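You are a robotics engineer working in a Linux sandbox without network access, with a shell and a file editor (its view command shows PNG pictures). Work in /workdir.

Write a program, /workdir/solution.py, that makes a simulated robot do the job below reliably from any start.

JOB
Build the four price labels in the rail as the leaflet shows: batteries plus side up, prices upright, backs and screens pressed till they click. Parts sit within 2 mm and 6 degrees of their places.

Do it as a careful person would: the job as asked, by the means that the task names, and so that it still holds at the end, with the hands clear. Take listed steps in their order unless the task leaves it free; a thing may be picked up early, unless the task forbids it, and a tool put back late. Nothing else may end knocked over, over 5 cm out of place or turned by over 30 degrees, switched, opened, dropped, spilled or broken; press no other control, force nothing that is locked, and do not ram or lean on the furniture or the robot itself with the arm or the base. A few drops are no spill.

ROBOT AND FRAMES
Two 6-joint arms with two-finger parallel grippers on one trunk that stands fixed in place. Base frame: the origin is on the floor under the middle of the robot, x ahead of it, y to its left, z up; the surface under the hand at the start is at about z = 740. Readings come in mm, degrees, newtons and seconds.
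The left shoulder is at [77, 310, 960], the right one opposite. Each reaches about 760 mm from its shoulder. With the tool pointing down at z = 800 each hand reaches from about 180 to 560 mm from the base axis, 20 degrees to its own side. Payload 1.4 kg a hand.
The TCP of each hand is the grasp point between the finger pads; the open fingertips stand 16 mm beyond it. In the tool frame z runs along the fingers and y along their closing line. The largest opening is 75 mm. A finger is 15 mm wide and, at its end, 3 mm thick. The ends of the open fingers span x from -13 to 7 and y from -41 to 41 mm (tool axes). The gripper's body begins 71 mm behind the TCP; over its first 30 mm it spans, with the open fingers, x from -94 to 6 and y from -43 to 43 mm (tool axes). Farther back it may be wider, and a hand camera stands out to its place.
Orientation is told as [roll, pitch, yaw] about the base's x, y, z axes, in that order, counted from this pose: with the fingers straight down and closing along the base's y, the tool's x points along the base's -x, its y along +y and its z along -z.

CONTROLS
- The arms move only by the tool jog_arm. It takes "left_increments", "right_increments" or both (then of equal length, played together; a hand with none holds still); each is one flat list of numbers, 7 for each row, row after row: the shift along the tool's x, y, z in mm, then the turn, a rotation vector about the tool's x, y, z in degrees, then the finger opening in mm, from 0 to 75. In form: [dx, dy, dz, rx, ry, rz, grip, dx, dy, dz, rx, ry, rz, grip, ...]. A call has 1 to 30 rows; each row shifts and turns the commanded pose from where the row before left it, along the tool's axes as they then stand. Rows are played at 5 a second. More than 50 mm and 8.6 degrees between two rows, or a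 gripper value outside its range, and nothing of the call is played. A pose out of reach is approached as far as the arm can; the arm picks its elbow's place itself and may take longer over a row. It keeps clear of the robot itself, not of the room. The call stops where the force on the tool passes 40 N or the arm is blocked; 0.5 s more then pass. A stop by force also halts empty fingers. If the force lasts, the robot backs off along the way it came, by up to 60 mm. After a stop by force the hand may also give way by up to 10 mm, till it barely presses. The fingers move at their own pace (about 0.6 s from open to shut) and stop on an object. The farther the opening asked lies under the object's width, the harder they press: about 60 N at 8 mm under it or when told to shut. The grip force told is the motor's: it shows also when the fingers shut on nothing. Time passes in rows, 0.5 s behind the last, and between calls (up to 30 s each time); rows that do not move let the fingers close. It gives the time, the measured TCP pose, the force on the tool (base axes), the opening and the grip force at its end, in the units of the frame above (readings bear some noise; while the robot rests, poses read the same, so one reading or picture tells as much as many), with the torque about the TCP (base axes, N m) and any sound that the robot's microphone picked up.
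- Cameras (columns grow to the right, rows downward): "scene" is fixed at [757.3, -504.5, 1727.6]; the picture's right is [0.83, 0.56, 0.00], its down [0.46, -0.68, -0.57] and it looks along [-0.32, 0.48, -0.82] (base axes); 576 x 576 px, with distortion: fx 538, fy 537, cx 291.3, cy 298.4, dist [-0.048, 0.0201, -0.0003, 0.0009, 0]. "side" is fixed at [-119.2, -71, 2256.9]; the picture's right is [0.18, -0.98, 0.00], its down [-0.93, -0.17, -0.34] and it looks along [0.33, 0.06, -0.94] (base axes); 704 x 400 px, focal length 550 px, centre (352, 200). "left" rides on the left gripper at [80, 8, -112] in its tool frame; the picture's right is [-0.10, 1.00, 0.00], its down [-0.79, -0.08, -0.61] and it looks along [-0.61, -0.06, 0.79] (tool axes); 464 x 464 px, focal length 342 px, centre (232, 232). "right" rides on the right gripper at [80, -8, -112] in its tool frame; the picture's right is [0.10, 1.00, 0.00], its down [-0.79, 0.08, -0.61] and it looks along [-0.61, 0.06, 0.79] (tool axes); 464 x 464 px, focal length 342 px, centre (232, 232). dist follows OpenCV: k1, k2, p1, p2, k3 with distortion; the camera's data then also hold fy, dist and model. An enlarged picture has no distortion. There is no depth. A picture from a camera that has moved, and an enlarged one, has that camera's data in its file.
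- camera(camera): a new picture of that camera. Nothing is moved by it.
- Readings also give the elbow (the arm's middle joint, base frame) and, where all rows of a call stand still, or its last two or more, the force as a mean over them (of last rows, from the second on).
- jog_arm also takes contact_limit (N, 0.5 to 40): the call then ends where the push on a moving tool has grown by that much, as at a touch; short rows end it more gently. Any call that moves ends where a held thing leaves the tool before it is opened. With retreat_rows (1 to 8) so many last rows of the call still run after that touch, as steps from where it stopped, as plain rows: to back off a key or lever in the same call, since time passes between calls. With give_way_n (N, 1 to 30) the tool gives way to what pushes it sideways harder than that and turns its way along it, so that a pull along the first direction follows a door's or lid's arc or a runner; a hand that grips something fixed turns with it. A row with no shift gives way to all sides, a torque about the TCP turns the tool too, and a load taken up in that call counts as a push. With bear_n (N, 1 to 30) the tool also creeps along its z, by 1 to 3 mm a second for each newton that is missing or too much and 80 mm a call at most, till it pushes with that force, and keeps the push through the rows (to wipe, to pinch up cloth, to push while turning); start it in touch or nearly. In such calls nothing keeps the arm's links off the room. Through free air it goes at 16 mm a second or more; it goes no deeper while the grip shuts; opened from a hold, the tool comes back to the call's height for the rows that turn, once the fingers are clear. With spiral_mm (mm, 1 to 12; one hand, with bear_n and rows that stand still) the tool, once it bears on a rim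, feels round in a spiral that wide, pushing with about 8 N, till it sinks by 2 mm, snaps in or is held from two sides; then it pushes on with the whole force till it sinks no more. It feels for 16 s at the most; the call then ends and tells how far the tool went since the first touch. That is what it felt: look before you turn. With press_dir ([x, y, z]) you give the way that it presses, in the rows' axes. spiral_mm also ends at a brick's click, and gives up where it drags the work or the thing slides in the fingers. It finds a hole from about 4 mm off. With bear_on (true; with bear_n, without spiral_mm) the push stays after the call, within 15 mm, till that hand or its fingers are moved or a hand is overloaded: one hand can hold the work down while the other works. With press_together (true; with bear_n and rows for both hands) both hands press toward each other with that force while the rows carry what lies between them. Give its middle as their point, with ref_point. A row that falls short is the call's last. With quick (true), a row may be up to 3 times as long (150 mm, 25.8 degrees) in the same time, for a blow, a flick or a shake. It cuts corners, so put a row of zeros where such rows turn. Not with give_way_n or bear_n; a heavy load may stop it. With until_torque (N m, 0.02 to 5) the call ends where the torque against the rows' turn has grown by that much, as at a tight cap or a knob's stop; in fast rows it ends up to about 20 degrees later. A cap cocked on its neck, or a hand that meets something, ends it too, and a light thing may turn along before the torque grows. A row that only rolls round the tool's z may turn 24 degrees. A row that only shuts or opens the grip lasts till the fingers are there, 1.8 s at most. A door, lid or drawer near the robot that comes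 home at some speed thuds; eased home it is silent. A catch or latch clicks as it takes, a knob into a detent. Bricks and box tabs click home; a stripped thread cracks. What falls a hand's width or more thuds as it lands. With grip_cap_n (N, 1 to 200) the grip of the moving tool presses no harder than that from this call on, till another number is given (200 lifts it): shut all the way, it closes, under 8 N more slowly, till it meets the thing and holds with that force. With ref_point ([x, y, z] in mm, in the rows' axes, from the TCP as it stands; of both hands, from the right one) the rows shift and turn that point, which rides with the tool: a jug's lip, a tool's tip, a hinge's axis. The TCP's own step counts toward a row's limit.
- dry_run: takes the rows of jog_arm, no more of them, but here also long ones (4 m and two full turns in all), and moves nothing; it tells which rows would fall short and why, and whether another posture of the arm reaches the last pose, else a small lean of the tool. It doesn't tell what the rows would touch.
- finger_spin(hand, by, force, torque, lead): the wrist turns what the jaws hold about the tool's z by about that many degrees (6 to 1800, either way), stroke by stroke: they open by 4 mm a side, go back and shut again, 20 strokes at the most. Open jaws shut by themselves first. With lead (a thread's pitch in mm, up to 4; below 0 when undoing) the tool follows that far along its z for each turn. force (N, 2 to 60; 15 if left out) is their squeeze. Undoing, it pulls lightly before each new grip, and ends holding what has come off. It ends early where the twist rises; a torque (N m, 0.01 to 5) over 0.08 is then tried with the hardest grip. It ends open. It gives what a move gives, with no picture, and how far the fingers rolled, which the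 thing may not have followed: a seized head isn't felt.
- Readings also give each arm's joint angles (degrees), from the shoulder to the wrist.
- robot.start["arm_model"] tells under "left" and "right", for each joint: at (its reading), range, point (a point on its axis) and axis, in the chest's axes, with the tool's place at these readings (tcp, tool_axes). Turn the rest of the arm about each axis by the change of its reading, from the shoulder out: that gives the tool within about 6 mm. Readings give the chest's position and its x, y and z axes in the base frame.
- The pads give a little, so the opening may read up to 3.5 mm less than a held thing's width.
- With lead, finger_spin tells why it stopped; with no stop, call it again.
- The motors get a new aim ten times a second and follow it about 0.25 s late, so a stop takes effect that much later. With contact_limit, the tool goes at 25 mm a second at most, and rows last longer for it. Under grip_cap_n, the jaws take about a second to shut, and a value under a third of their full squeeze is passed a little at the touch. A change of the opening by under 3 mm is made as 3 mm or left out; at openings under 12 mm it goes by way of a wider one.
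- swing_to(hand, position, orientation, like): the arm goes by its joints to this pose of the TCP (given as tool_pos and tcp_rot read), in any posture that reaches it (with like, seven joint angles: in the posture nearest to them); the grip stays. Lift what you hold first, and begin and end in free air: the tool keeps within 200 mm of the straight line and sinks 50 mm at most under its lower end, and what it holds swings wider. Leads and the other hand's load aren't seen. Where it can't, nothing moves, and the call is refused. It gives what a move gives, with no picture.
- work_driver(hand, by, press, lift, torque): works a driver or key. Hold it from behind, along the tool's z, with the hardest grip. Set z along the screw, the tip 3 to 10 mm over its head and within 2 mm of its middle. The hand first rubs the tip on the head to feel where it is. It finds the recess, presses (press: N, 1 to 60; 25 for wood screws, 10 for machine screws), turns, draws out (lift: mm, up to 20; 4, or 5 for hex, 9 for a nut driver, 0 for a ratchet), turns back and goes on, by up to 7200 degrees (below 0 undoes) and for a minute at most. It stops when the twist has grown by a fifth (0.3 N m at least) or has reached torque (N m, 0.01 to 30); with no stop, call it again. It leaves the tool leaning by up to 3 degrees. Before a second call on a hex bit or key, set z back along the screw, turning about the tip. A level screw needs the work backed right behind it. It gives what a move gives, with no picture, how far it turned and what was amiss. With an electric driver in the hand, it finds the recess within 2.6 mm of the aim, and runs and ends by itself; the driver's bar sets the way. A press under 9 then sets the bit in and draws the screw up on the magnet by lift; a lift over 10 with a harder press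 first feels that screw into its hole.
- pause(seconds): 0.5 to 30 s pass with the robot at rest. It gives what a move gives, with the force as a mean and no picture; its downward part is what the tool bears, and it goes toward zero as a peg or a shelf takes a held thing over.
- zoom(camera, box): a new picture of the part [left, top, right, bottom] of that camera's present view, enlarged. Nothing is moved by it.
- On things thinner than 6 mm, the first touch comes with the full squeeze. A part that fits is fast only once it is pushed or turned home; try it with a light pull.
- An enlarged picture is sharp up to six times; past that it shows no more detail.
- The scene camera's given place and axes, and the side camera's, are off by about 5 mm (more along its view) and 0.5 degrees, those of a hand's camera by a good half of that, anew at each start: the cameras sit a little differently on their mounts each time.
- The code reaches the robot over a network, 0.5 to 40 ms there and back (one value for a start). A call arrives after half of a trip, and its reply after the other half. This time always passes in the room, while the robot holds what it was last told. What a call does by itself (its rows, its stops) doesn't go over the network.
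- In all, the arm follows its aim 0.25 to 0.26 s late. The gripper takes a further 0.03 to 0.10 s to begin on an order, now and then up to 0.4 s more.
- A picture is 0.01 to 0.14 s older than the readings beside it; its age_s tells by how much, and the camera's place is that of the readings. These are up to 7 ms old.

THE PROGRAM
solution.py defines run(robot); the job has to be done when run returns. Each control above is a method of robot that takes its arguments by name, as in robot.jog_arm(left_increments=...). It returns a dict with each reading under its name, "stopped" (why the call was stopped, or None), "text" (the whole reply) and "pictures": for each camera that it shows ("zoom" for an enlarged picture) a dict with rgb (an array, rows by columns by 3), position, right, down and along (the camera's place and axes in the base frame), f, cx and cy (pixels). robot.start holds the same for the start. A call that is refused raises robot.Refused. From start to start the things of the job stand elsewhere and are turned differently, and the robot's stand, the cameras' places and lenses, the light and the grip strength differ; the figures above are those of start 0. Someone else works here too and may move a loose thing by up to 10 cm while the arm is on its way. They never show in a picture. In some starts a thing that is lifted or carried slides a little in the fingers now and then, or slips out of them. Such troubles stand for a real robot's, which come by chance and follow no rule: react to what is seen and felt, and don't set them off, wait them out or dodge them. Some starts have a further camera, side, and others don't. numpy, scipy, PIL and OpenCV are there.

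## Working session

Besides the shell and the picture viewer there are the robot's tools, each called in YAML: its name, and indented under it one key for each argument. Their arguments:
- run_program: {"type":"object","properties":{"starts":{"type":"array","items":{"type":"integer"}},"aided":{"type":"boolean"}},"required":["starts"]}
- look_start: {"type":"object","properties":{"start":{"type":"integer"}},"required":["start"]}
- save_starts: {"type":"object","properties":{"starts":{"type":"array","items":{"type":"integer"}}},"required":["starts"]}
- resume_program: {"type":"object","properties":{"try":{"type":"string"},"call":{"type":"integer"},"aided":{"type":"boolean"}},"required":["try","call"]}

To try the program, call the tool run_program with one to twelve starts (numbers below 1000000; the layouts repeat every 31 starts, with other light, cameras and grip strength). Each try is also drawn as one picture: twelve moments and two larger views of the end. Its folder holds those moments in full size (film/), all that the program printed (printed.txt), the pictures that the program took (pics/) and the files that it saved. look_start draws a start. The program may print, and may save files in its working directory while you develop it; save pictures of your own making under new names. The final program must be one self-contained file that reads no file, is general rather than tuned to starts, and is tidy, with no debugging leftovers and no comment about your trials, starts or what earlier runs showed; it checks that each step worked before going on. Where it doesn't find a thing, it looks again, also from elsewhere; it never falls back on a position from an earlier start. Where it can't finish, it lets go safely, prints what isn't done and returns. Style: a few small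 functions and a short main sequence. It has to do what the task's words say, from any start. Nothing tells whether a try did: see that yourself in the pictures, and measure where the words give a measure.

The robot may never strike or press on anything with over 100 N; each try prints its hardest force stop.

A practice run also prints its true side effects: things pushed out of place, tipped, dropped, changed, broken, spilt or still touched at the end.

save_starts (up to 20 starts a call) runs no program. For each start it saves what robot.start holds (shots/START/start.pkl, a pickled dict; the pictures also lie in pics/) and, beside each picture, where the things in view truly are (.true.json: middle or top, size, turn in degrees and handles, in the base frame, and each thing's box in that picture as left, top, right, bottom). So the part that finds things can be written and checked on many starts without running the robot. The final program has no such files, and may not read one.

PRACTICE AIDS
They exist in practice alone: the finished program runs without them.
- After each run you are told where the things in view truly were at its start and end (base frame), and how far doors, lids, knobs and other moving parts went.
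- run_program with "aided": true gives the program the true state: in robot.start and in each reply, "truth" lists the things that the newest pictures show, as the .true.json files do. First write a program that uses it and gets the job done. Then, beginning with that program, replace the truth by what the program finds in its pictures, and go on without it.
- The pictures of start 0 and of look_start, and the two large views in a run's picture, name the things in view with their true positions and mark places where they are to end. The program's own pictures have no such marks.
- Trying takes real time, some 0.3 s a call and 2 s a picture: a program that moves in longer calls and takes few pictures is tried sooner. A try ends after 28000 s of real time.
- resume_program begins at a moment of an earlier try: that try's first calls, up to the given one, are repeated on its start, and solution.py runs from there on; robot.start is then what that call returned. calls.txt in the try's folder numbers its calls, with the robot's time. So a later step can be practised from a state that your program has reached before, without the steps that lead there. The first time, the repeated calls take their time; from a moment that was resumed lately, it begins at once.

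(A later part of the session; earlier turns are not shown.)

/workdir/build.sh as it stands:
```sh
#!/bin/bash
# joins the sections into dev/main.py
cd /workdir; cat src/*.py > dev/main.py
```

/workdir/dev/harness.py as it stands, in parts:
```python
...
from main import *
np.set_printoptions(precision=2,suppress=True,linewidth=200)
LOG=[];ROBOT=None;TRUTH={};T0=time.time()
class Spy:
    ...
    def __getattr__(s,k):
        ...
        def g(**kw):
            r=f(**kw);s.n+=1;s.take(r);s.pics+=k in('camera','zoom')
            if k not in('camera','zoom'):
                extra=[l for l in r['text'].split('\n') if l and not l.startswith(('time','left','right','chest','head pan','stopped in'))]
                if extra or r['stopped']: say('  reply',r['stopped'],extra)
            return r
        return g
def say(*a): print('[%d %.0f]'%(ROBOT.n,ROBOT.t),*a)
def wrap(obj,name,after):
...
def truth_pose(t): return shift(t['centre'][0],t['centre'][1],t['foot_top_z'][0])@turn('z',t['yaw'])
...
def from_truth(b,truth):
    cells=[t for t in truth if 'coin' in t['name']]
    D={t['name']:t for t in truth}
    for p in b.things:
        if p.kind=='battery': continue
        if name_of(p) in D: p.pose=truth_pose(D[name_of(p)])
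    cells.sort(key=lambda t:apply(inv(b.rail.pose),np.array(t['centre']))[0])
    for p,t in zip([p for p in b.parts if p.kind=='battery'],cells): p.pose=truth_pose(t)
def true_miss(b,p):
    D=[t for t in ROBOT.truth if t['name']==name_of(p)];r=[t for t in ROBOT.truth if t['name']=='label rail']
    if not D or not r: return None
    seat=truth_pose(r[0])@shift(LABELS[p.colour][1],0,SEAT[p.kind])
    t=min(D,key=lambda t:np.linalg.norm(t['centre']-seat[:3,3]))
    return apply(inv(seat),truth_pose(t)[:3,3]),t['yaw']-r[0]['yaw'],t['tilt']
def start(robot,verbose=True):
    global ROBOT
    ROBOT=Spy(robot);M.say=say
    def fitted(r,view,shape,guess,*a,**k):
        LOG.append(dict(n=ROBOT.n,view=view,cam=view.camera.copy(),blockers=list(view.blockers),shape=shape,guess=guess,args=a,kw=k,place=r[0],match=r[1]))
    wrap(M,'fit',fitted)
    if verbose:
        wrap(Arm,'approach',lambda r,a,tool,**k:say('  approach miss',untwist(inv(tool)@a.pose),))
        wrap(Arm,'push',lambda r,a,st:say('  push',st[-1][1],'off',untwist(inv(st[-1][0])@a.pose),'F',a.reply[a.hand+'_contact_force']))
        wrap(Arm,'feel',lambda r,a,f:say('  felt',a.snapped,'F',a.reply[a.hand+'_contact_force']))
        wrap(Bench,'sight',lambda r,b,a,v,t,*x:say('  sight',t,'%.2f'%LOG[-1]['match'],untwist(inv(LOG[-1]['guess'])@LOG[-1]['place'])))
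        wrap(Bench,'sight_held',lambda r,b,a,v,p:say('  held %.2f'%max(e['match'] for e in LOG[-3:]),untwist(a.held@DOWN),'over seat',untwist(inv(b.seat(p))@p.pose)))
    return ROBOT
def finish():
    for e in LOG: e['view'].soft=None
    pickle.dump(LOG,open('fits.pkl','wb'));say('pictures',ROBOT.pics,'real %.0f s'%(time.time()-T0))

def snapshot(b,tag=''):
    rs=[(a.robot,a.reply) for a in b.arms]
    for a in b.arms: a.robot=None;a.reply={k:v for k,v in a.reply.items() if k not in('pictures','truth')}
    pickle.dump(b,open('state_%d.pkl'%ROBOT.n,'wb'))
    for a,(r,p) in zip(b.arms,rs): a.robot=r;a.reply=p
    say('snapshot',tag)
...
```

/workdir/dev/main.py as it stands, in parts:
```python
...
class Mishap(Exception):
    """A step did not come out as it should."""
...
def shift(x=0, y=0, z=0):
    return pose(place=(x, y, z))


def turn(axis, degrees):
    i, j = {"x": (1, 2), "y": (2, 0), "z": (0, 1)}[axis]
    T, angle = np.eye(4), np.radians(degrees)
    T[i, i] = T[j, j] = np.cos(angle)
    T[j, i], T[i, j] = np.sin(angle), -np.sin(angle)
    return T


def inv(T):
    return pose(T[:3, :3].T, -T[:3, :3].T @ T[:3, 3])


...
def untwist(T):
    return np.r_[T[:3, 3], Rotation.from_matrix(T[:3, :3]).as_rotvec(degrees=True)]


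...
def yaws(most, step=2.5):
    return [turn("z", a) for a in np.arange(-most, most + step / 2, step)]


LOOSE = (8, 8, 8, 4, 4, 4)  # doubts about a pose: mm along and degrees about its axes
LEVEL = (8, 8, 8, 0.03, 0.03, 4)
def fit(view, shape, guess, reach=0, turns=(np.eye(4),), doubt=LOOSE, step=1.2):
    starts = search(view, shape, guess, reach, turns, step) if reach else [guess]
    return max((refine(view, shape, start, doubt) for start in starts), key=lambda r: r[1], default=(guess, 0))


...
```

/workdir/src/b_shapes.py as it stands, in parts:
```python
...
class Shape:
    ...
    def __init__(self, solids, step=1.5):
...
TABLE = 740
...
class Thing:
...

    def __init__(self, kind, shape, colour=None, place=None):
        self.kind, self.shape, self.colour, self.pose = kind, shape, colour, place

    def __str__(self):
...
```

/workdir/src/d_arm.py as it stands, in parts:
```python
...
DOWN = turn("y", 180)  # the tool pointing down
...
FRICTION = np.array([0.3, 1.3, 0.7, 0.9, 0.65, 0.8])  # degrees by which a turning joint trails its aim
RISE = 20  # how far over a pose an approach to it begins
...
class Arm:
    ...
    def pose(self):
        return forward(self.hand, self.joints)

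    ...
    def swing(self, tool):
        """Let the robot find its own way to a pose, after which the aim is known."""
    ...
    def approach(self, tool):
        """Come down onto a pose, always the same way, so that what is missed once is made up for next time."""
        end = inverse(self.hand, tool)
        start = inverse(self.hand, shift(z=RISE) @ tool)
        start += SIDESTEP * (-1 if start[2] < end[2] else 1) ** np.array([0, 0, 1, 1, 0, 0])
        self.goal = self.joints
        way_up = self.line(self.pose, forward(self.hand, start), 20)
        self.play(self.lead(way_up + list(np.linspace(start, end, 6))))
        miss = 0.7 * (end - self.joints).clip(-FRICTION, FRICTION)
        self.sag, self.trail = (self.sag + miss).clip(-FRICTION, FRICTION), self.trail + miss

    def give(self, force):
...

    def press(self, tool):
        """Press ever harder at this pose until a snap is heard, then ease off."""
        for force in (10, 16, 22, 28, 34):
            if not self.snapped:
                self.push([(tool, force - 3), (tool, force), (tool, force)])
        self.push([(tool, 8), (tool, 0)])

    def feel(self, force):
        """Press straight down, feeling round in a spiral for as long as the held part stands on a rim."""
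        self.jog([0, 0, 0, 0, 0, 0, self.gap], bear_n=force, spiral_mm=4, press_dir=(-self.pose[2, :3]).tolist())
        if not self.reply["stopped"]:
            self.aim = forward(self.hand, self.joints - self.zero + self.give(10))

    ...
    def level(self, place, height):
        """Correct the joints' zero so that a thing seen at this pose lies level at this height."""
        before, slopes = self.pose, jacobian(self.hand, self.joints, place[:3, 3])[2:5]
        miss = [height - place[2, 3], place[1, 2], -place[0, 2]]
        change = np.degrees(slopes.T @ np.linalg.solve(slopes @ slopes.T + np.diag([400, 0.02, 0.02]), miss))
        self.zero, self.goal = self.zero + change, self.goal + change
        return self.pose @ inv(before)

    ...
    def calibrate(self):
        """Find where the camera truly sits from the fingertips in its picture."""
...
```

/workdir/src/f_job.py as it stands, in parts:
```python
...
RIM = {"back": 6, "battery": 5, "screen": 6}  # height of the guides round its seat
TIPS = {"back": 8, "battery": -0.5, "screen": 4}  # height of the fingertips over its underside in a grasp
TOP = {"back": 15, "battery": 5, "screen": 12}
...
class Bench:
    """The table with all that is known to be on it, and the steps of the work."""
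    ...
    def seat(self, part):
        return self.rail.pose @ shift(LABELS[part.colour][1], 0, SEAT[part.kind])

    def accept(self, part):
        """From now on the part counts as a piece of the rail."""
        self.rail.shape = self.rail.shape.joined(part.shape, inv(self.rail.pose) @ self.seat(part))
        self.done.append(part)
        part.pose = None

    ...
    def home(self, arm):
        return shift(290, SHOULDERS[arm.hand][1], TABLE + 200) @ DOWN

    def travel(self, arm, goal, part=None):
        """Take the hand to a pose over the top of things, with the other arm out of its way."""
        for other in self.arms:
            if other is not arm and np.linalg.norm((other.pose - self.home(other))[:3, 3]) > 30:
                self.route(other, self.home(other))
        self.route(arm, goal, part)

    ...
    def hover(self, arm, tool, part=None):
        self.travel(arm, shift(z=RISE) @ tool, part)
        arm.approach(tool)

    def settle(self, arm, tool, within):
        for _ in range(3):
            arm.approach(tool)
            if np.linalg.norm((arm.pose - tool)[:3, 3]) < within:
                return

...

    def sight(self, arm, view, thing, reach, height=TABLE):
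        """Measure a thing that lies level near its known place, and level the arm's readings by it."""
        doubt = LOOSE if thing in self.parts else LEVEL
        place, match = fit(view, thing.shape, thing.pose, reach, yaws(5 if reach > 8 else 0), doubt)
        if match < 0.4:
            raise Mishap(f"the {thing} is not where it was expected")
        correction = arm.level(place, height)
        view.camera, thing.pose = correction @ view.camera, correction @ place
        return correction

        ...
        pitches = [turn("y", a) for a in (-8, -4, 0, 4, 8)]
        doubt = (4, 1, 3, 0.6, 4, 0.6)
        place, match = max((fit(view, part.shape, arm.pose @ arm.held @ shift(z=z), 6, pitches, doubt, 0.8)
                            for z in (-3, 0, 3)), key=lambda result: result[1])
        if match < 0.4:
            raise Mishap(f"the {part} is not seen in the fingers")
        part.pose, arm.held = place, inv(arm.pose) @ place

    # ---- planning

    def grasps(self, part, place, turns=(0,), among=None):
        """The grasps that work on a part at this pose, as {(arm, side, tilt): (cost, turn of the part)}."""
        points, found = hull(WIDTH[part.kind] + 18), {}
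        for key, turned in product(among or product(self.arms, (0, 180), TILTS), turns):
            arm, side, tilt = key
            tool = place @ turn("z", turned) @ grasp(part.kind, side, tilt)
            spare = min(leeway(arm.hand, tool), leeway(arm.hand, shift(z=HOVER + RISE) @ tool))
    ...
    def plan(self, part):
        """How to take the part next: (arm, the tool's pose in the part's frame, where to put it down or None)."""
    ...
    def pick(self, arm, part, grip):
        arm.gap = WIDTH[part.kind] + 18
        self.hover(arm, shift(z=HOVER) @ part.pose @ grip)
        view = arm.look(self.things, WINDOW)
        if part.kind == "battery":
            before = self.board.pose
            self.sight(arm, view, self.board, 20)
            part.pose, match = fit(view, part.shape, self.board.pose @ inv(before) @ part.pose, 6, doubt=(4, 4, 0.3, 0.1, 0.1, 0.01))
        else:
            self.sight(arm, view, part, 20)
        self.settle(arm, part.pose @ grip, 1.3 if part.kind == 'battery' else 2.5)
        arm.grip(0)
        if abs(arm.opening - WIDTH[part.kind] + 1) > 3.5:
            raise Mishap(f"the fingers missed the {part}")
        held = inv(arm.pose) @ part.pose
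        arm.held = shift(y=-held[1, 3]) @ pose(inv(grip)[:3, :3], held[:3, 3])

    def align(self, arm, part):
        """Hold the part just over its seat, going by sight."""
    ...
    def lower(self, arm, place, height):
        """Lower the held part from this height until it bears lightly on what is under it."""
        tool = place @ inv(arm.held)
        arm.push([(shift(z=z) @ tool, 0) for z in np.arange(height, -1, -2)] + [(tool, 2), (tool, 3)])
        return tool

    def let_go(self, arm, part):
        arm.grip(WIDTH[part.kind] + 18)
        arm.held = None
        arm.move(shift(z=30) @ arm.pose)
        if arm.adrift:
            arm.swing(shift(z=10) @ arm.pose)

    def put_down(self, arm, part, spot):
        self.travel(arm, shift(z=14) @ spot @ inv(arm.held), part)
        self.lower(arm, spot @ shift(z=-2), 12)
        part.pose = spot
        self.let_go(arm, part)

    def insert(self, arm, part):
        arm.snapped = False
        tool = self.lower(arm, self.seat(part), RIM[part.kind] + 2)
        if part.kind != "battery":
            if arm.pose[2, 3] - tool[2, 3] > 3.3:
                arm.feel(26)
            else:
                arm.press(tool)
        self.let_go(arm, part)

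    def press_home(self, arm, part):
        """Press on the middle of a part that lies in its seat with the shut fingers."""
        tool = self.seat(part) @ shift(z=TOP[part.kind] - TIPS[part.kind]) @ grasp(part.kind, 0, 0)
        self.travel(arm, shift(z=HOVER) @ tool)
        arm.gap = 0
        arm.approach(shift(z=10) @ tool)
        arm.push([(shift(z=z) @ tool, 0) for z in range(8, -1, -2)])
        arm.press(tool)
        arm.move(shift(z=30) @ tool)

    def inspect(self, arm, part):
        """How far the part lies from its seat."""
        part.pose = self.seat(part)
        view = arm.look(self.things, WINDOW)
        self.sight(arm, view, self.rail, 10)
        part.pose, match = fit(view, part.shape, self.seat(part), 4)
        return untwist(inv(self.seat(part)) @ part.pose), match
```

run_program:
  starts: [2]
  aided: true

```text
start 2: the program ran to its end; ended at 312 s after 144 calls; force stops 0; side effects: el board is still touched; el cell yellow is still touched; picture: runs/020_start2/film.png
truly, at the start (base frame, mm): label rail middle [421.0, 92.0, 751.0], turned -90.0 degrees; coin battery middle [501.0, 118.0, 759.0], turned -84.0 degrees; coin battery middle [507.0, 58.0, 759.0], turned -84.0 degrees; coin battery middle [514.0, -2.0, 759.0], turned -84.0 degrees; coin battery middle [521.0, -61.0, 759.0], turned -84.0 degrees; green label back middle [313.0, 577.0, 751.0], turned 114.0 degrees; green label screen middle [500.0, -184.0, 746.0], turned 24.0 degrees; white label back middle [508.0, 277.0, 751.0], turned -76.0 degrees; white label screen middle [307.0, -87.0, 746.0], turned 108.0 degrees; red label back middle [281.0, 224.0, 751.0], turned -127.0 degrees; red label screen middle [364.0, -340.0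, 746.0], turned 56.0 degrees; yellow label back middle [440.0, 441.0, 751.0], turned 16.0 degrees; yellow label screen middle [326.0, -223.0, 746.0], turned 130.0 degrees; battery board middle [511.0, 28.0, 748.0], turned -84.0 degrees; leaflet middle [698.0, 90.0, 873.0], turned -81.0 degrees
truly, at the end (base frame, mm): label rail middle [421.0, 92.0, 751.0], turned -90.0 degrees; coin battery middle [421.0, 242.0, 775.0], turned 136.0 degrees; coin battery middle [421.0, 138.0, 774.0], turned -46.0 degrees; coin battery middle [421.0, 40.0, 774.0], turned 101.0 degrees; coin battery middle [404.0, -54.0, 805.0], turned -94.0 degrees; green label back middle [421.0, 242.0, 768.0], turned -90.0 degrees; green label screen middle [500.0, -184.0, 746.0], turned 24.0 degrees; white label back middle [421.0, 138.0, 767.0], turned -90.0 degrees; white label screen middle [307.0, -87.0, 746.0], turned 108.0 degrees; red label back middle [421.0, 40.0, 767.0], turned -91.0 degrees; red label screen middle [364.0, -340.0, 746.0], turned 56.0 degrees; yellow label back middle [421.0, -51.0, 770.0], turned -91.0 degrees; yellow label screen middle [326.0, -223.0, 746.0], turned 130.0 degrees; battery board middle [461.0, 16.0, 780.0], turned -121.0 degrees; leaflet middle [698.0, 90.0, 873.0], turned -81.0 degrees
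 -0.01  0.   -0.  ]
[117 244] inspect [-1.76 -0.52  1.6  -0.01 -1.49  0.  ] 0.7240256785681117 true (array([0., 0., 1.]), 44.0, 1)
[117 244] snapshot red label's battery
[117 244] == red label's battery left [ 4.05  0.   16.13  0.   10.    0.  ] None
[119 254]   approach miss [-1.91  1.66  6.   -0.81 -0.22  0.01]
[120 254]   sight battery board 0.68 [-0.14 -1.49 -2.6  -0.   -0.    0.09]
[121 256]   approach miss [ 0.66 -1.98 -2.4   0.59  0.24 -0.  ]
[122 259]   approach miss [-0.77  0.39  0.26 -0.2  -0.16  0.01]
[123 260] opening 22.6
[126 270]   approach miss [-0.81 -1.73  2.14  0.15 -0.15  0.08]
[127 270]   held 0.86 [  1.39  -0.26  14.35   0.   -10.61  -0.  ] over seat [ 1.1  -2.04 18.26 -0.16 -0.75 -0.05]
[127 270]   sight rail 0.65 [-2.26  0.93  0.46 -0.   -0.   -0.  ]
[128 273]   approach miss [ 0.81  0.36 -1.32 -0.22 -0.16 -0.11]
[129 276]   approach miss [-1.03  0.33 -0.19 -0.02 -0.05 -0.1 ]
[130 276]   held 0.92 [  2.83   0.04  11.69  -0.   -10.21  -0.  ] over seat [ 0.13  0.63 11.86  0.05  0.35  0.1 ]
[130 276]   sight rail 0.69 [ 0.13  0.8   1.86 -0.   -0.    0.17]
[130 276] snapshot aligned
[131 278]   push 3 off [ 2.92 -0.2  -5.24 -0.21  0.74  0.37] F [1.0, -1.0, 7.7]
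[134 280]   sight rail 0.64 [-0.91 -0.18  4.72 -0.01 -0.    0.16]
[134 280] inspect [ 0.31  0.32 -0.1  -0.42 -0.17  0.02] 0.9206515206156783 true (array([0., 0., 0.]), 191.0, 0)
[134 280] snapshot yellow label's battery
[134 280] == yellow label's battery right [ -2.    0.   15.5   0.   -0.  180. ] None
[137 295]   approach miss [ 1.55  3.51  9.   -0.9  -0.2   0.4 ]
[138 295]   sight battery board 0.84 [-9.27 10.29 -0.51  0.    0.    3.49]
[139 298]   approach miss [-1.33  3.87  5.98 -1.1   0.1   0.09]
[140 301]   approach miss [-0.15 -0.07  1.28 -0.1  -0.1   0.19]
[141 307] opening 21.8
[143 312]   approach miss [ -2.62  -3.06 -10.63   0.9   -0.5   -0.12]
Traceback (most recent call last):
  File "solution.py", line 16, in run
    b.align(a,p);snapshot(b,'aligned');b.insert(a,p);say('inspect',*b.inspect(a,p),'true',true_miss(b,p));b.accept(p)
    ~~~~~~~^^^^^
  File "/workdir/dev/main.py", line 680, in align
    self.sight_held(arm, view, part)
    ~~~~~~~~~~~~~~~^^^^^^^^^^^^^^^^^
  File "/workdir/dev/harness.py", line 27, in g
    r=f(*a,**k);after(r,*a,**k);return r
  File "/workdir/dev/main.py", line 606, in sight_held
    raise Mishap(f"the {part} is not seen in the fingers")
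main.Mishap: the yellow label's battery is not seen in the fingers
[144 312] pictures 38 real 298 s
```

```bash
cd /workdir && grep -v snapshot runs/020_start2/printed.txt | head -n 128 | sed 's/approach miss/am/; s/  */ /g' | cut -c1-170
```

```text
[2 1] calib 0.6319734804586825
[4 3] calib 0.7556273541791565
[4 3] == green label's back left [ 2. 0. 24. 0. -0. 0.] None
[6 10] am [ 0.27 1.42 -0.2 0.1 -0.2 0.3 ]
[7 10] sight green label's back 0.76 [ 6.79 0.78 0.44 -1.14 -2. -1.89]
[8 13] am [-0.7 -0.38 1.11 -0.31 0.12 -0.25]
[9 14] opening 43.2
[12 26] am [-0.67 -0.39 -0.52 -0.09 -0.02 0.03]
[13 26] held 0.77 [ 2.63 0.08 21.03 0. 0.44 -0.08] over seat [ 1.22 -0.28 22.64 0.09 0.42 0.05]
[13 26] sight rail 0.63 [ 4.81 -14.39 -3.78 -0. -0. -2.02]
[14 30] am [-1.34 -0.16 0.45 0.3 -0.22 -0.1 ]
[15 30] held 0.75 [ 2.78 0.12 20.83 0.04 0.54 -0.08] over seat [ 1.27 -0.23 9.75 -0.34 -0.12 0.1 ]
[15 30] sight rail 0.64 [-0.09 -1.29 0.23 -0. -0. -0.08]
[16 33] am [ 0.39 -1.79 0.67 -0.07 0.07 0.13]
[17 35] am [-0.37 -0.16 0.52 0.13 -0.23 0.02]
[18 35] held 0.76 [ 2.8 0.09 20.82 0.05 0.55 -0.12] over seat [ 0.44 -0.24 9.48 -0.14 -0.22 0.01]
[18 35] sight rail 0.65 [ 0.07 0.12 -0.21 -0. -0. 0.06]
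[19 38] push 3 off [-0.07 1.67 -5.72 -0.36 0.07 0.46] F [-0.7, 0.2, 9.2]
[20 55] reply None ['the left tool went since the first touch: [-1.5, -0.1, -2.7]']
[20 55] felt False F [5.3, -1.6, 10.7]
[24 58] sight rail 0.64 [-1.68 1.27 2.76 -0. -0.01 0.48]
[24 58] inspect [-2.89 0.24 4.59 -1.94 1.73 -0.55] 0.6958381176884931 true (array([0., 0., 1.]), 0.0, 0)
[24 58] == white label's back left [ 2. 0. 24. 0. -0. 0.] None
[26 64] am [ 0.99 1.66 -0.23 -0.05 0.14 -0.09]
[27 64] sight white label's back 0.79 [ 2.5 -9.49 -1.71 -0.36 -0.81 -2.37]
[28 66] am [ 0.71 -0.69 0.94 0.09 0.07 0.21]
[29 67] opening 43.2
[31 72] am [-0.49 1.41 -1.15 -0.22 -0.14 -0.18]
[32 72] held 0.74 [ 0.81 0.04 21.77 0.07 -0.04 -0.31] over seat [ 0.77 1.54 23.01 0.15 -0.19 0.49]
[32 72] sight rail 0.73 [-0.81 4.25 0.19 -0. 0. -0.46]
[33 76] am [-0.67 0.04 -0.27 -0.03 -0.12 -0.05]
[34 76] held 0.73 [ 0.95 -0.1 21.57 0.15 0.03 -0.4 ] over seat [ 0.58 -0.09 10.46 -0.05 -0.05 0.14]
[34 76] sight rail 0.77 [-0.34 -0.22 -0.09 -0. -0. 0.06]
[35 79] push 3 off [ 0.17 -0.93 -1.81 -0.05 0.45 0.23] F [3.3, -2.3, 9.2]
[36 80] push 10 off [-0.34 -1.32 -0.43 0.15 0.25 0.22] F [1.8, -1.5, 14.9]
[37 81] push 16 off [-0.56 -1.82 0.98 0.15 0.05 0.32] F [2.9, -1.1, 18.9]
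[38 82] push 22 off [-0.68 -2.22 1.85 0.35 0.05 0.22] F [-0.5, 0.2, 24.4]
[39 84] push 28 off [ 1.19 -5.31 6.03 0.95 0.35 0.22] F [-0.1, -0.2, 28.3]
[40 85] push 34 off [ 0.96 -6.41 7.98 1.25 0.35 0.32] F [1.8, -0.4, 33.6]
[41 86] push 0 off [ 1.08 -0.19 -1.19 -0.15 0.35 0.13] F [2.4, -2.1, 6.1]
[42 87] reply None ['heard: snap']
[44 88] sight rail 0.68 [-0.66 0.46 3.75 -0. 0. 0.16]
[44 88] inspect [ 0.08 0.09 -0.13 -0.45 -0.39 -0.37] 0.7225831891412804 true (array([0., 0., 0.]), 0.0, 0)
[44 88] == red label's back left [ 2. 0. 24. 0. -0. 0.] None
[46 95] am [ 0.55 -0.87 -1.42 -0.11 -0.06 -0.13]
[47 95] sight red label's back 0.78 [ 6.41 -5.9 -2.32 0.04 -0.61 -2.02]
[48 97] am [-0.07 -1.33 0.66 0.22 0.01 0.04]
[49 98] opening 43.2
[51 105] am [-0.96 0.38 2. -0.11 0.18 -0.13]
[52 105] held 0.74 [ 0.93 0.08 22.32 0.14 0.04 -0.24] over seat [ 1.68 0.5 20.07 -0.04 0.21 0.37]
[52 105] sight rail 0.75 [-0.3 4.36 0.48 -0. 0. -0.07]
[53 109] am [ 0.59 -1.05 2. 0.26 -0.01 0.05]
[54 111] am [-0.66 0.43 -0.88 -0.04 0.09 -0.04]
[55 111] held 0.74 [ 1.57 -0. 21.57 0.23 0.56 -0.42] over seat [-0.01 0.36 11.63 -0.04 0.62 0.23]
[55 111] sight rail 0.73 [ 0.3 -0.08 -0.52 0. 0.01 -0.17]
[56 114] push 3 off [ 0.15 -0.05 -5.52 -0.44 0.8 0.21] F [1.9, -2.1, 9.4]
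[57 120] reply stopped in row 1 (left hand): it sank and bears again, or is held from two sides; the commanded pose is now the measured one ['the left tool went since the
[57 120] felt True F [-0.7, -0.9, 3.5]
[61 123] sight rail 0.69 [-1.11 0.02 3.43 -0. 0.01 0.39]
[61 123] inspect [-0.2 -0.03 0.52 -0.31 0.05 -0.96] 0.7629692708741288 true (array([0., 0., 0.]), -1.0, 0)
[61 123] == yellow label's back left [ -0.11 0. 24.97 0. -10. 0. ] None
[63 132] am [-0.6 -0.16 -1.19 -0.24 -0.02 0.32]
[64 132] sight yellow label's back 0.80 [-8.46 3.55 -3.75 1.03 -0.14 -2.07]
[65 135] am [ 0.86 0.33 -0.11 0.01 -0.1 -0.04]
[66 136] opening 42.9
[68 143] am [ 1.67 -0.26 3.2 0.1 0.29 0.09]
[69 143] held 0.77 [ 3.02 -0.01 23.13 0.02 10.16 -0.18] over seat [-1.5 -0.3 18.51 -0.12 0.45 0.07]
[69 143] sight rail 0.73 [ 2.72 -1.49 1.46 -0. -0. -0.2 ]
[70 147] am [ 0.27 -0.84 0.72 0.1 0.16 -0.1 ]
[71 147] held 0.78 [ 3.11 0.04 22.99 0.01 10.26 -0.14] over seat [-0.32 -0.84 9.35 -0.1 0.26 0.04]
[71 147] sight rail 0.79 [-0.3 0.06 -0.59 -0. 0. 0.11]
[72 150] push 3 off [-2.06 -0.41 -5.44 -0.02 0.15 0.45] F [3.2, -1.5, 9.0]
[73 167] reply None ['the left tool went since the first touch: [-0.3, 0.5, -4.1]']
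[73 167] felt False F [-1.5, 1.0, 17.4]
[77 170] sight rail 0.75 [-0.95 -0.06 3.86 -0. -0. 0.16]
[77 170] inspect [-2.3 1.01 3.75 -0.77 0.68 -0.14] 0.7433995240391983 true (array([0., 0., 1.]), 0.0, 0)
[77 170] == green label's battery left [ 2. 0. 15.5 0. -0. 0. ] None
[80 182] am [-1.11 -1.38 -1.79 0.31 0.15 -0.06]
[81 182] sight battery board 0.67 [ 3.01 -13.89 -4.79 0. -0. -1.14]
[82 185] am [ 0.16 0.14 -0.14 0.02 0.06 0. ]
[83 186] opening 22.6
[85 194] am [-1.03 1.73 -2.52 -0.16 -0.08 0.04]
[86 194] held 0.56 [-2.96 -1.09 16.64 0. -7.88 -0. ] over seat [ 6.22 0.68 20.67 0.15 -7.96 -0.05]
[86 194] sight rail 0.67 [ 0.43 -9.09 -0.55 -0. -0. -0.14]
[87 198] am [-0.59 -0.26 0.84 -0.07 -0.14 0.06]
[88 198] held 0.79 [ 0.62 -0.37 13.92 0.03 -7.61 -0.01] over seat [-2.67 0.48 11.26 0.04 0.13 -0.06]
[88 198] sight rail 0.69 [-0.28 -0.1 -0.29 -0. 0. 0.04]
[89 200] am [ 0.86 -0.99 -0.84 -0.04 -0.06 -0.02]
[90 203] am [ 0.07 -0.67 0.64 0.06 -0.16 -0.02]
[91 203] held 0.87 [ 1.06 -0.07 14.15 0.03 -3.9 -0. ] over seat [-0.58 -0.39 8.19 -0.06 3.56 0.02]
[91 203] sight rail 0.69 [-0.5 -0.26 0.38 -0. -0. 0.03]
[92 206] am [-0.63 0.67 0.35 -0.03 0.21 -0.2 ]
[93 206] held 0.91 [-0.45 -0.36 16.88 0.03 -4.08 -0.01] over seat [1.87 0.39 5.8 0.04 0.03 0.2 ]
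[93 206] sight rail 0.67 [ 0.54 0.18 0.21 -0. 0. -0.03]
[94 209] am [ 0.36 0.06 -0.51 0.04 -0.11 0.26]
[95 209] held 0.89 [-0.43 -0.23 16.84 0.04 -4.11 -0. ] over seat [-0.31 0.17 9.57 -0.07 -0.14 -0.27]
[95 209] sight rail 0.67 [ 0.26 0. 0.11 -0. 0. -0.09]
[96 211] push 3 off [ 0.26 0.69 -1.12 -0.27 0.15 0.49] F [-0.8, -0.1, 6.2]
[99 214] sight rail 0.61 [-1.06 -0.82 3.21 -0. 0.01 0.18]
[99 214] inspect [-0.16 -0.02 2.1 -0.84 -0.33 0. ] 0.8828397613729099 true (array([0., 0., 1.]), 226.0, 1)
[99 214] == white label's battery left [ 2. 0. 15.5 0. -0. 0. ] None
[101 221] am [ 0.27 -0.48 5.12 0.18 0.18 -0.02]
[102 221] sight battery board 0.78 [ 1.49 3.82 -1.69 -0. 0. 0.02]
[103 223] am [-0.1 -0.07 -1.01 -0.01 0. -0.1 ]
[104 225] opening 22.6
[106 230] am [-0.13 0.38 -1.43 -0.21 -0.03 -0.19]
[107 230] held 0.86 [-1.22 -0.13 18.6 0. -0.32 -0.01] over seat [ 3.68 0.32 18.61 0.21 -0.35 0.19]
[107 230] sight rail 0.64 [ 0.4 3.28 -1.36 -0. -0.01 -0.09]
[108 233] am [ 0.03 -0.51 -0.84 0.09 0.02 0.13]
[109 233] held 0.79 [ 0.25 0.1 16.36 -0.02 0.68 -0. ] over seat [-1.49 -0.31 12.1 -0.06 1.03 -0.13]
[109 233] sight rail 0.68 [-0.2 0.06 -0.24 -0. -0.01 -0.06]
[110 236] am [-0.71 1.11 -0.37 -0.03 0.03 0.04]
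[111 236] held 0.82 [ 0.04 0.18 16.67 -0.05 0.91 0.01] over seat [ 0.91 1.2 9.07 0.06 0.26 -0.05]
[111 236] sight rail 0.69 [ 0.18 0.06 -0.26 -0. -0.01 0.11]
[112 239] am [ 0.42 -0.75 -0.15 0.04 0.17 -0.05]
[113 239] held 0.84 [-0.03 0.17 16.78 -0.07 0.79 0.01] over seat [-0.41 -0.77 9.04 -0.02 0.05 0.04]
[113 239] sight rail 0.69 [-0.31 -0.69 -0.05 -0. -0.01 -0.09]
[114 241] push 3 off [-0.32 0.27 -1.37 -0.28 0.15 0.28] F [-1.8, 0.7, 6.2]
[117 244] sight rail 0.54 [ 1.85 0.77 1.72 -0.01 0. -0. ]
[117 244] inspect [-1.76 -0.52 1.6 -0.01 -1.49 0. ] 0.7240256785681117 true (array([0., 0., 1.]), 44.0, 1)
[117 244] == red label's battery left [ 4.05 0. 16.13 0. 10. 0. ] None
[119 254] am [-1.91 1.66 6. -0.81 -0.22 0.01]
[120 254] sight battery board 0.68 [-0.14 -1.49 -2.6 -0. -0. 0.09]
[121 256] am [ 0.66 -1.98 -2.4 0.59 0.24 -0. ]
[122 259] am [-0.77 0.39 0.26 -0.2 -0.16 0.01]
[123 260] opening 22.6
[126 270] am [-0.81 -1.73 2.14 0.15 -0.15 0.08]
[127 270] held 0.86 [ 1.39 -0.26 14.35 0. -10.61 -0. ] over seat [ 1.1 -2.04 18.26 -0.16 -0.75 -0.05]
```

```bash
cd /workdir && python tmp/ov.py 020_start2 4 350 138 144 86 88 91 93 127 130
```

```text
(no output)
```

View /workdir/tmp/m.png

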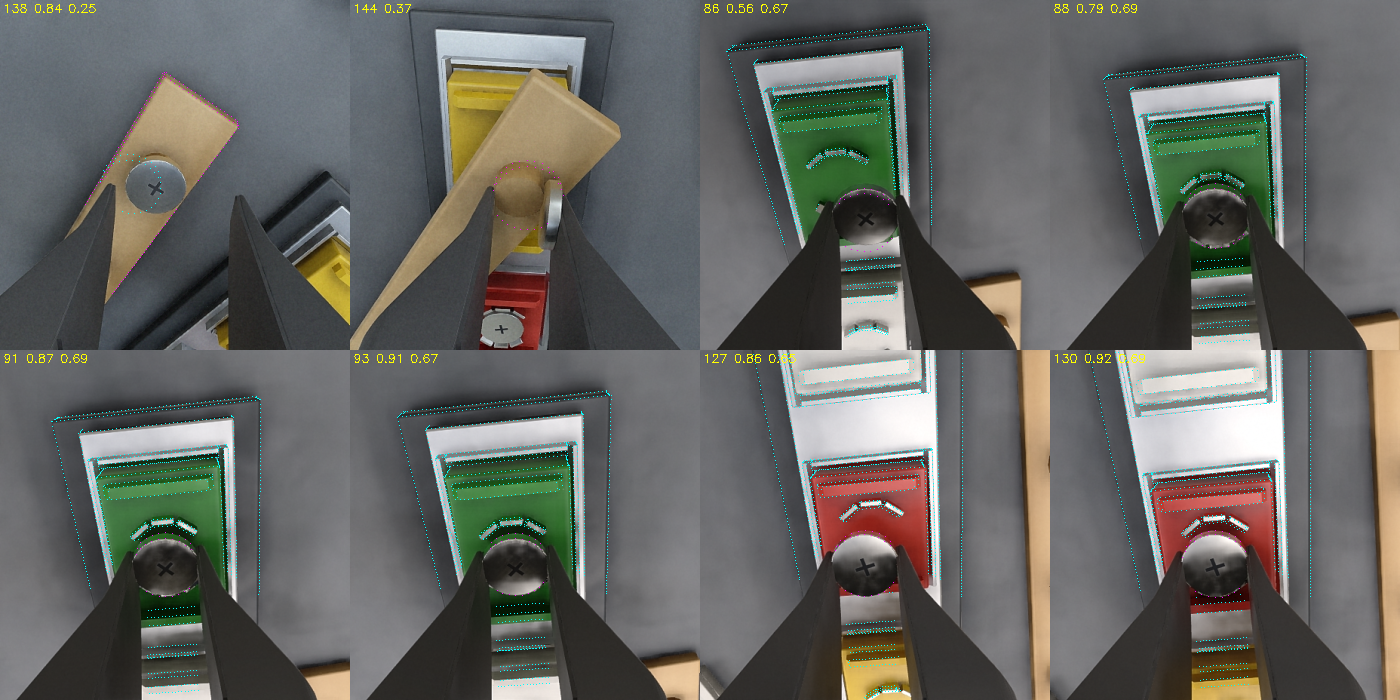

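```bash
cd /workdir && python - <<'E'
s=open('src/b_shapes.py').read()
s=s.replace('''    def __init__(self, kind, shape, colour=None, place=None):
        self.kind, self.shape, self.colour, self.pose = kind, shape, colour, place
''','''    def __init__(self, kind, shape, colour=None):
        self.kind, self.shape, self.colour = kind, shape, colour
        self.pose = None  # while it is not known
        self.base = None  # the thing that it lies on, if not on the table
''')
open('src/b_shapes.py','w').write(s)
s=open('src/d_arm.py').read()
s=s.replace("""        miss = 0.7 * (end - self.joints).clip(-FRICTION, FRICTION)
        self.sag, self.trail = (self.sag + miss).clip(-FRICTION, FRICTION), self.trail + miss
""","""        miss = 0.7 * (end - self.joints).clip(-1.5, 1.5)
        self.sag, self.trail = (self.sag + miss).clip(-1.5, 1.5), self.trail + miss
""")
open('src/d_arm.py','w').write(s)
s=open('src/f_job.py').read()
s=s.replace('TIPS = {"back": 8, "battery": -0.5, "screen": 4}','TIPS = {"back": 9.5, "battery": 0, "screen": 5.5}')
s=s.replace("""        self.travel(arm, shift(z=RISE) @ tool, part)
        arm.approach(tool)
""","""        self.travel(arm, shift(z=RISE) @ tool, part)
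        self.settle(arm, tool, 3.5)
""")
old=s[s.index("    def sight(self"):s.index("    # ---- planning")]
new='''    def sight(self, arm, view, thing, reach):
        """Measure a thing on the table near its known place, and level the arm's readings by it."""
        doubt = LOOSE if thing.kind in ("back", "screen") else LEVEL
        place, match = fit(view, thing.shape, thing.pose, reach, yaws(5 if reach > 8 else 0), doubt)
        if match < 0.4:
            raise Mishap(f"the {thing} is not where it was expected")
        correction = arm.level(place, TABLE)
        for part in self.parts:
            if part.base is thing:
                part.pose = correction @ place @ inv(thing.pose) @ part.pose
        view.camera, thing.pose = correction @ view.camera, correction @ place
        return correction

    def sight_on_base(self, arm, view, part, reach):
        self.sight(arm, view, part.base, reach)
        part.pose, match = fit(view, part.shape, part.pose, 6, doubt=(4, 4, 0.3, 0.1, 0.1, 0.01))
        if match < 0.4:
            raise Mishap(f"the {part} is not where it was expected")

    def sight_held(self, arm, view, part):
        """Measure how the part sits in the fingers, searching farther only if it seems to have slid."""
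        guess = arm.pose @ arm.held
        doubt = (2, 0.5, 0.5, 0.1, 0.5, 0.01) if part.kind == "battery" else (4, 1, 3, 0.6, 4, 0.6)
        place, match = fit(view, part.shape, guess, 4, doubt=doubt, step=0.8)
        if match < 0.65:
            pitches = [turn("y", a) for a in range(-12, 13, 4)]
            others = [fit(view, part.shape, guess @ shift(z=z), 10, pitches, doubt, 0.8) for z in (-3, 0, 3)]
            place, match = max([(place, match + 0.1)] + others, key=lambda result: result[1])
        if match < 0.45:
            raise Mishap(f"the {part} is not seen in the fingers")
        part.pose, arm.held = place, inv(arm.pose) @ place

'''
s=s.replace(old,new)
old=s[s.index('        if part.kind == "battery":\n            before'):s.index("        self.settle(arm, part.pose @ grip")]
s=s.replace(old,'''        if part.base:
            self.sight_on_base(arm, view, part, 20)
        else:
            self.sight(arm, view, part, 20)
''')
s=s.replace("""        held = inv(arm.pose) @ part.pose
""","""        held, part.base = inv(arm.pose) @ part.pose, None
""")
old=s[s.index("    def insert(self"):s.index("    def press_home(")]
new='''    def insert(self, arm, part):
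        arm.snapped = False
        tool = self.lower(arm, self.seat(part), RIM[part.kind] + 2)
        if part.kind != "battery":
            if arm.pose[2, 3] - tool[2, 3] > 3.3:
                arm.feel(20)
            else:
                arm.press(tool, 22)
        self.let_go(arm, part)

'''
s=s.replace(old,new)
s=s.replace("        arm.press(tool)\n","        arm.press(tool, 34)\n")
open('src/f_job.py','w').write(s)
s=open('src/d_arm.py').read()
s=s.replace("def press(self, tool):","def press(self, tool, most):").replace("for force in (10, 16, 22, 28, 34):","for force in range(10, most + 1, 6):")
open('src/d_arm.py','w').write(s)
s=open('dev/harness.py').read()
s=s.replace("cells): p.pose=truth_pose(t)","cells): p.pose=truth_pose(t);p.base=b.board")
s=s.replace("'  held %.2f'%max(e['match'] for e in LOG[-3:])","'  held %.2f'%max(e['match'] for e in LOG if e['n']==ROBOT.n)")
s=s.replace("def say(*a): print('[%d %.0f]'%(ROBOT.n,ROBOT.t),*a)","def say(*a): print(' '.join(('[%d %.0f] '%(ROBOT.n,ROBOT.t)+' '.join(map(str,a))).split()))")
s=s.replace("precision=2","precision=1").replace("approach miss","am").replace("say('  reply',r['stopped'],extra)","say('  reply',(r['stopped'] or '')[:90],extra)")
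open('dev/harness.py','w').write(s)
E
./build.sh
cat > solution.py <<'E'
import sys; sys.path.insert(0,'/workdir/dev')
from harness import *
import harness as H
def run(robot):
    robot=start(robot);b=Bench(robot);from_truth(b,robot.start['truth'])
    try:
        for a in b.arms: a.swing(b.home(a));say('calib',a.calibrate())
        for p in b.parts:
            snapshot(b,p)
            for k in range(3):
                a,g,spot=b.plan(p)
                say('==',p,a.hand,untwist(g@DOWN),None if spot is None else untwist(spot))
                b.pick(a,p,g);say('opening',a.opening)
                if spot is None: break
                b.put_down(a,p,spot)
            b.align(a,p);snapshot(b,'aligned');b.insert(a,p);say('inspect',*b.inspect(a,p),'true',true_miss(b,p))
            if not a.snapped and p.kind!='battery': b.press_home(a,p);say('inspect',*b.inspect(a,p),'true',true_miss(b,p))
            b.accept(p)
    except Exception: traceback.print_exc(file=sys.stdout)
    finally: finish();print('\n'*40)
E
```

```text
(no output)
```

run_program:
  starts: [2]
  aided: true

```text
start 2: the program ran to its end; ended at 468 s after 241 calls; force stops 0; side effects: none; picture: runs/021_start2/film.png
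truly, at the start (base frame, mm): label rail middle [421.0, 92.0, 751.0], turned -90.0 degrees; coin battery middle [501.0, 118.0, 759.0], turned -84.0 degrees; coin battery middle [507.0, 58.0, 759.0], turned -84.0 degrees; coin battery middle [514.0, -2.0, 759.0], turned -84.0 degrees; coin battery middle [521.0, -61.0, 759.0], turned -84.0 degrees; green label back middle [313.0, 577.0, 751.0], turned 114.0 degrees; green label screen middle [500.0, -184.0, 746.0], turned 24.0 degrees; white label back middle [508.0, 277.0, 751.0], turned -76.0 degrees; white label screen middle [307.0, -87.0, 746.0], turned 108.0 degrees; red label back middle [281.0, 224.0, 751.0], turned -127.0 degrees; red label screen middle [364.0, -340.0, 746.0], turned 56.0 degrees; yellow label back middle [440.0, 441.0, 751.0], turned 16.0 degrees; yellow label screen middle [326.0, -223.0, 746.0], turned 130.0 degrees; battery board middle [511.0, 28.0, 748.0], turned -84.0 degrees; leaflet middle [698.0, 90.0, 873.0], turned -81.0 degrees
truly, at the end (base frame, mm): label rail middle [421.0, 92.0, 751.0], turned -90.0 degrees; coin battery middle [421.0, 242.0, 774.0], turned 135.0 degrees; coin battery middle [421.0, 138.0, 774.0], turned 118.0 degrees; coin battery middle [421.0, 40.0, 774.0], turned -32.0 degrees; coin battery middle [421.0, -51.0, 774.0], turned 79.0 degrees; green label back middle [421.0, 242.0, 767.0], turned -90.0 degrees; green label screen middle [421.0, 242.0, 777.0], turned -91.0 degrees; white label back middle [421.0, 138.0, 767.0], turned -91.0 degrees; white label screen middle [421.0, 138.0, 777.0], turned -91.0 degrees; red label back middle [421.0, 40.0, 767.0], turned -91.0 degrees; red label screen middle [421.0, 40.0, 777.0], turned -91.0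 degrees; yellow label back middle [421.0, -52.0, 767.0], turned -90.0 degrees; yellow label screen middle [421.0, -52.0, 777.0], turned -90.0 degrees; battery board middle [511.0, 28.0, 748.0], turned -83.0 degrees; leaflet middle [698.0, 90.0, 873.0], turned -81.0 degrees
8 382] sight red label's screen 0.96 [-5.6 -0.4 0.6 -0.4 0.7 2.1]
[199 385] am [ 0. 0.1 0.7 -0.1 0.3 -0.1]
[200 386] opening 43.2
[202 394] push 3 off [ 1.5 4.4 -5.7 -1. 0.9 0.5] F [2.4, 1.4, 10.9]
[204 397] == red label's screen left [ 2. 0. 21.5 0. -0. 0. ] None
[207 406] am [ 0.2 -0.4 0.4 0.1 -0.1 -0. ]
[208 406] sight red label's screen 0.95 [-5.8 2.7 -1.3 0.4 0.2 -4.3]
[209 409] am [ 1. -0. 1.2 0.1 0.2 0. ]
[210 410] opening 43.2
[212 417] am [-0.8 0. -0.6 -0. -0. -0.1]
[213 417] held 0.89 [ 2.3 0.1 17.8 0.1 1. -0.2] over seat [ 0.1 0.1 23.4 -0.1 0.9 0.3]
[213 417] sight rail 0.71 [ 3.1 9.6 0.5 0. -0. -0.1]
[214 420] am [-0.5 -0.8 0.3 -0. 0. -0.2]
[215 420] held 0.91 [ 2.6 0.2 17.3 0.2 1. -0.2] over seat [ 0.2 -0.6 10.2 -0. 0.1 0.2]
[215 420] sight rail 0.71 [-0.5 -0. -0.2 -0. 0. -0. ]
[215 420] snapshot aligned
[216 423] push 3 off [ 0.1 -0.2 -2.4 -0.1 0.6 0.4] F [1.8, -1.5, 7.9]
[217 424] push 10 off [ 0.3 -0.5 -0.8 -0.1 0.7 0.6] F [2.4, -1.4, 15.2]
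[218 425] reply ['heard: snap']
[218 425] push 16 off [ 0. -1.4 1.1 0.1 0.6 0.6] F [1.8, -0.5, 20.4]
[219 426] push 0 off [ 0.2 -0.6 -1.4 -0.3 0.7 0.7] F [-0.6, 0.9, 6.0]
[222 429] sight rail 0.70 [-0.5 -0.5 4.5 -0. 0. 0.1]
[222 429] inspect [-0.5 0.1 1.2 -1.3 1. -1.5] 0.8359925171623861 true (array([0., 0., 0.]), -1.0, 0)
[222 429] snapshot yellow label's screen
[222 429] == yellow label's screen right [ -2. 0. 21.5 0. -0. 180. ] None
[225 440] am [-0.9 -0.5 -0.1 0.1 0.3 0.2]
[226 440] sight yellow label's screen 0.97 [ 2.9 4. -0.7 -0.1 -0.2 1.2]
[227 443] am [-0.5 1.5 -0.9 -0.1 -0.1 -0.1]
[228 444] opening 43.2
[231 455] am [-3.4 1.1 4.8 -0.1 -0.3 0.2]
[232 457] am [-0.7 0.3 0.9 -0. 0.1 -0. ]
[233 457] held 0.83 [ 3.5 -0. 20.8 0. -0.3 180. ] over seat [ 0.1 -0.3 21. 0.1 -0.1 0.1]
[233 457] sight rail 0.69 [-4.3 -1.8 3.3 -0. 0. 3.4]
[234 460] am [-0.1 -0.4 -0.5 -0.2 -0. -0.1]
[235 460] held 0.82 [ 3.5 -0.1 20.8 0.1 -0.5 180. ] over seat [-0.2 0.3 10.5 -0.1 0. 0. ]
[235 460] sight rail 0.67 [ 0.3 -0.2 0.4 -0. 0. -0. ]
[235 460] snapshot aligned
[236 463] push 3 off [-0.1 -0.3 -1.5 0. -0.3 0.2] F [4.6, 4.6, 10.1]
[237 464] reply ['heard: snap']
[237 464] push 10 off [-0.3 0.7 0.6 -0.2 -0.5 0.1] F [2.7, 3.7, 15.0]
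[238 465] push 0 off [ 0.2 -0.1 -0.7 0. -0.4 0.3] F [-1.0, 0.5, 5.2]
[241 468] sight rail 0.64 [ 1.5 -0.3 3. -0. 0. 0.1]
[241 468] inspect [-4.3 4.4 -5.8 -0.5 0.4 -0.2] 0.8720132300427877 true (array([0., 0., 0.]), 0.0, 0)
[241 468] pictures 54 real 422 s
```

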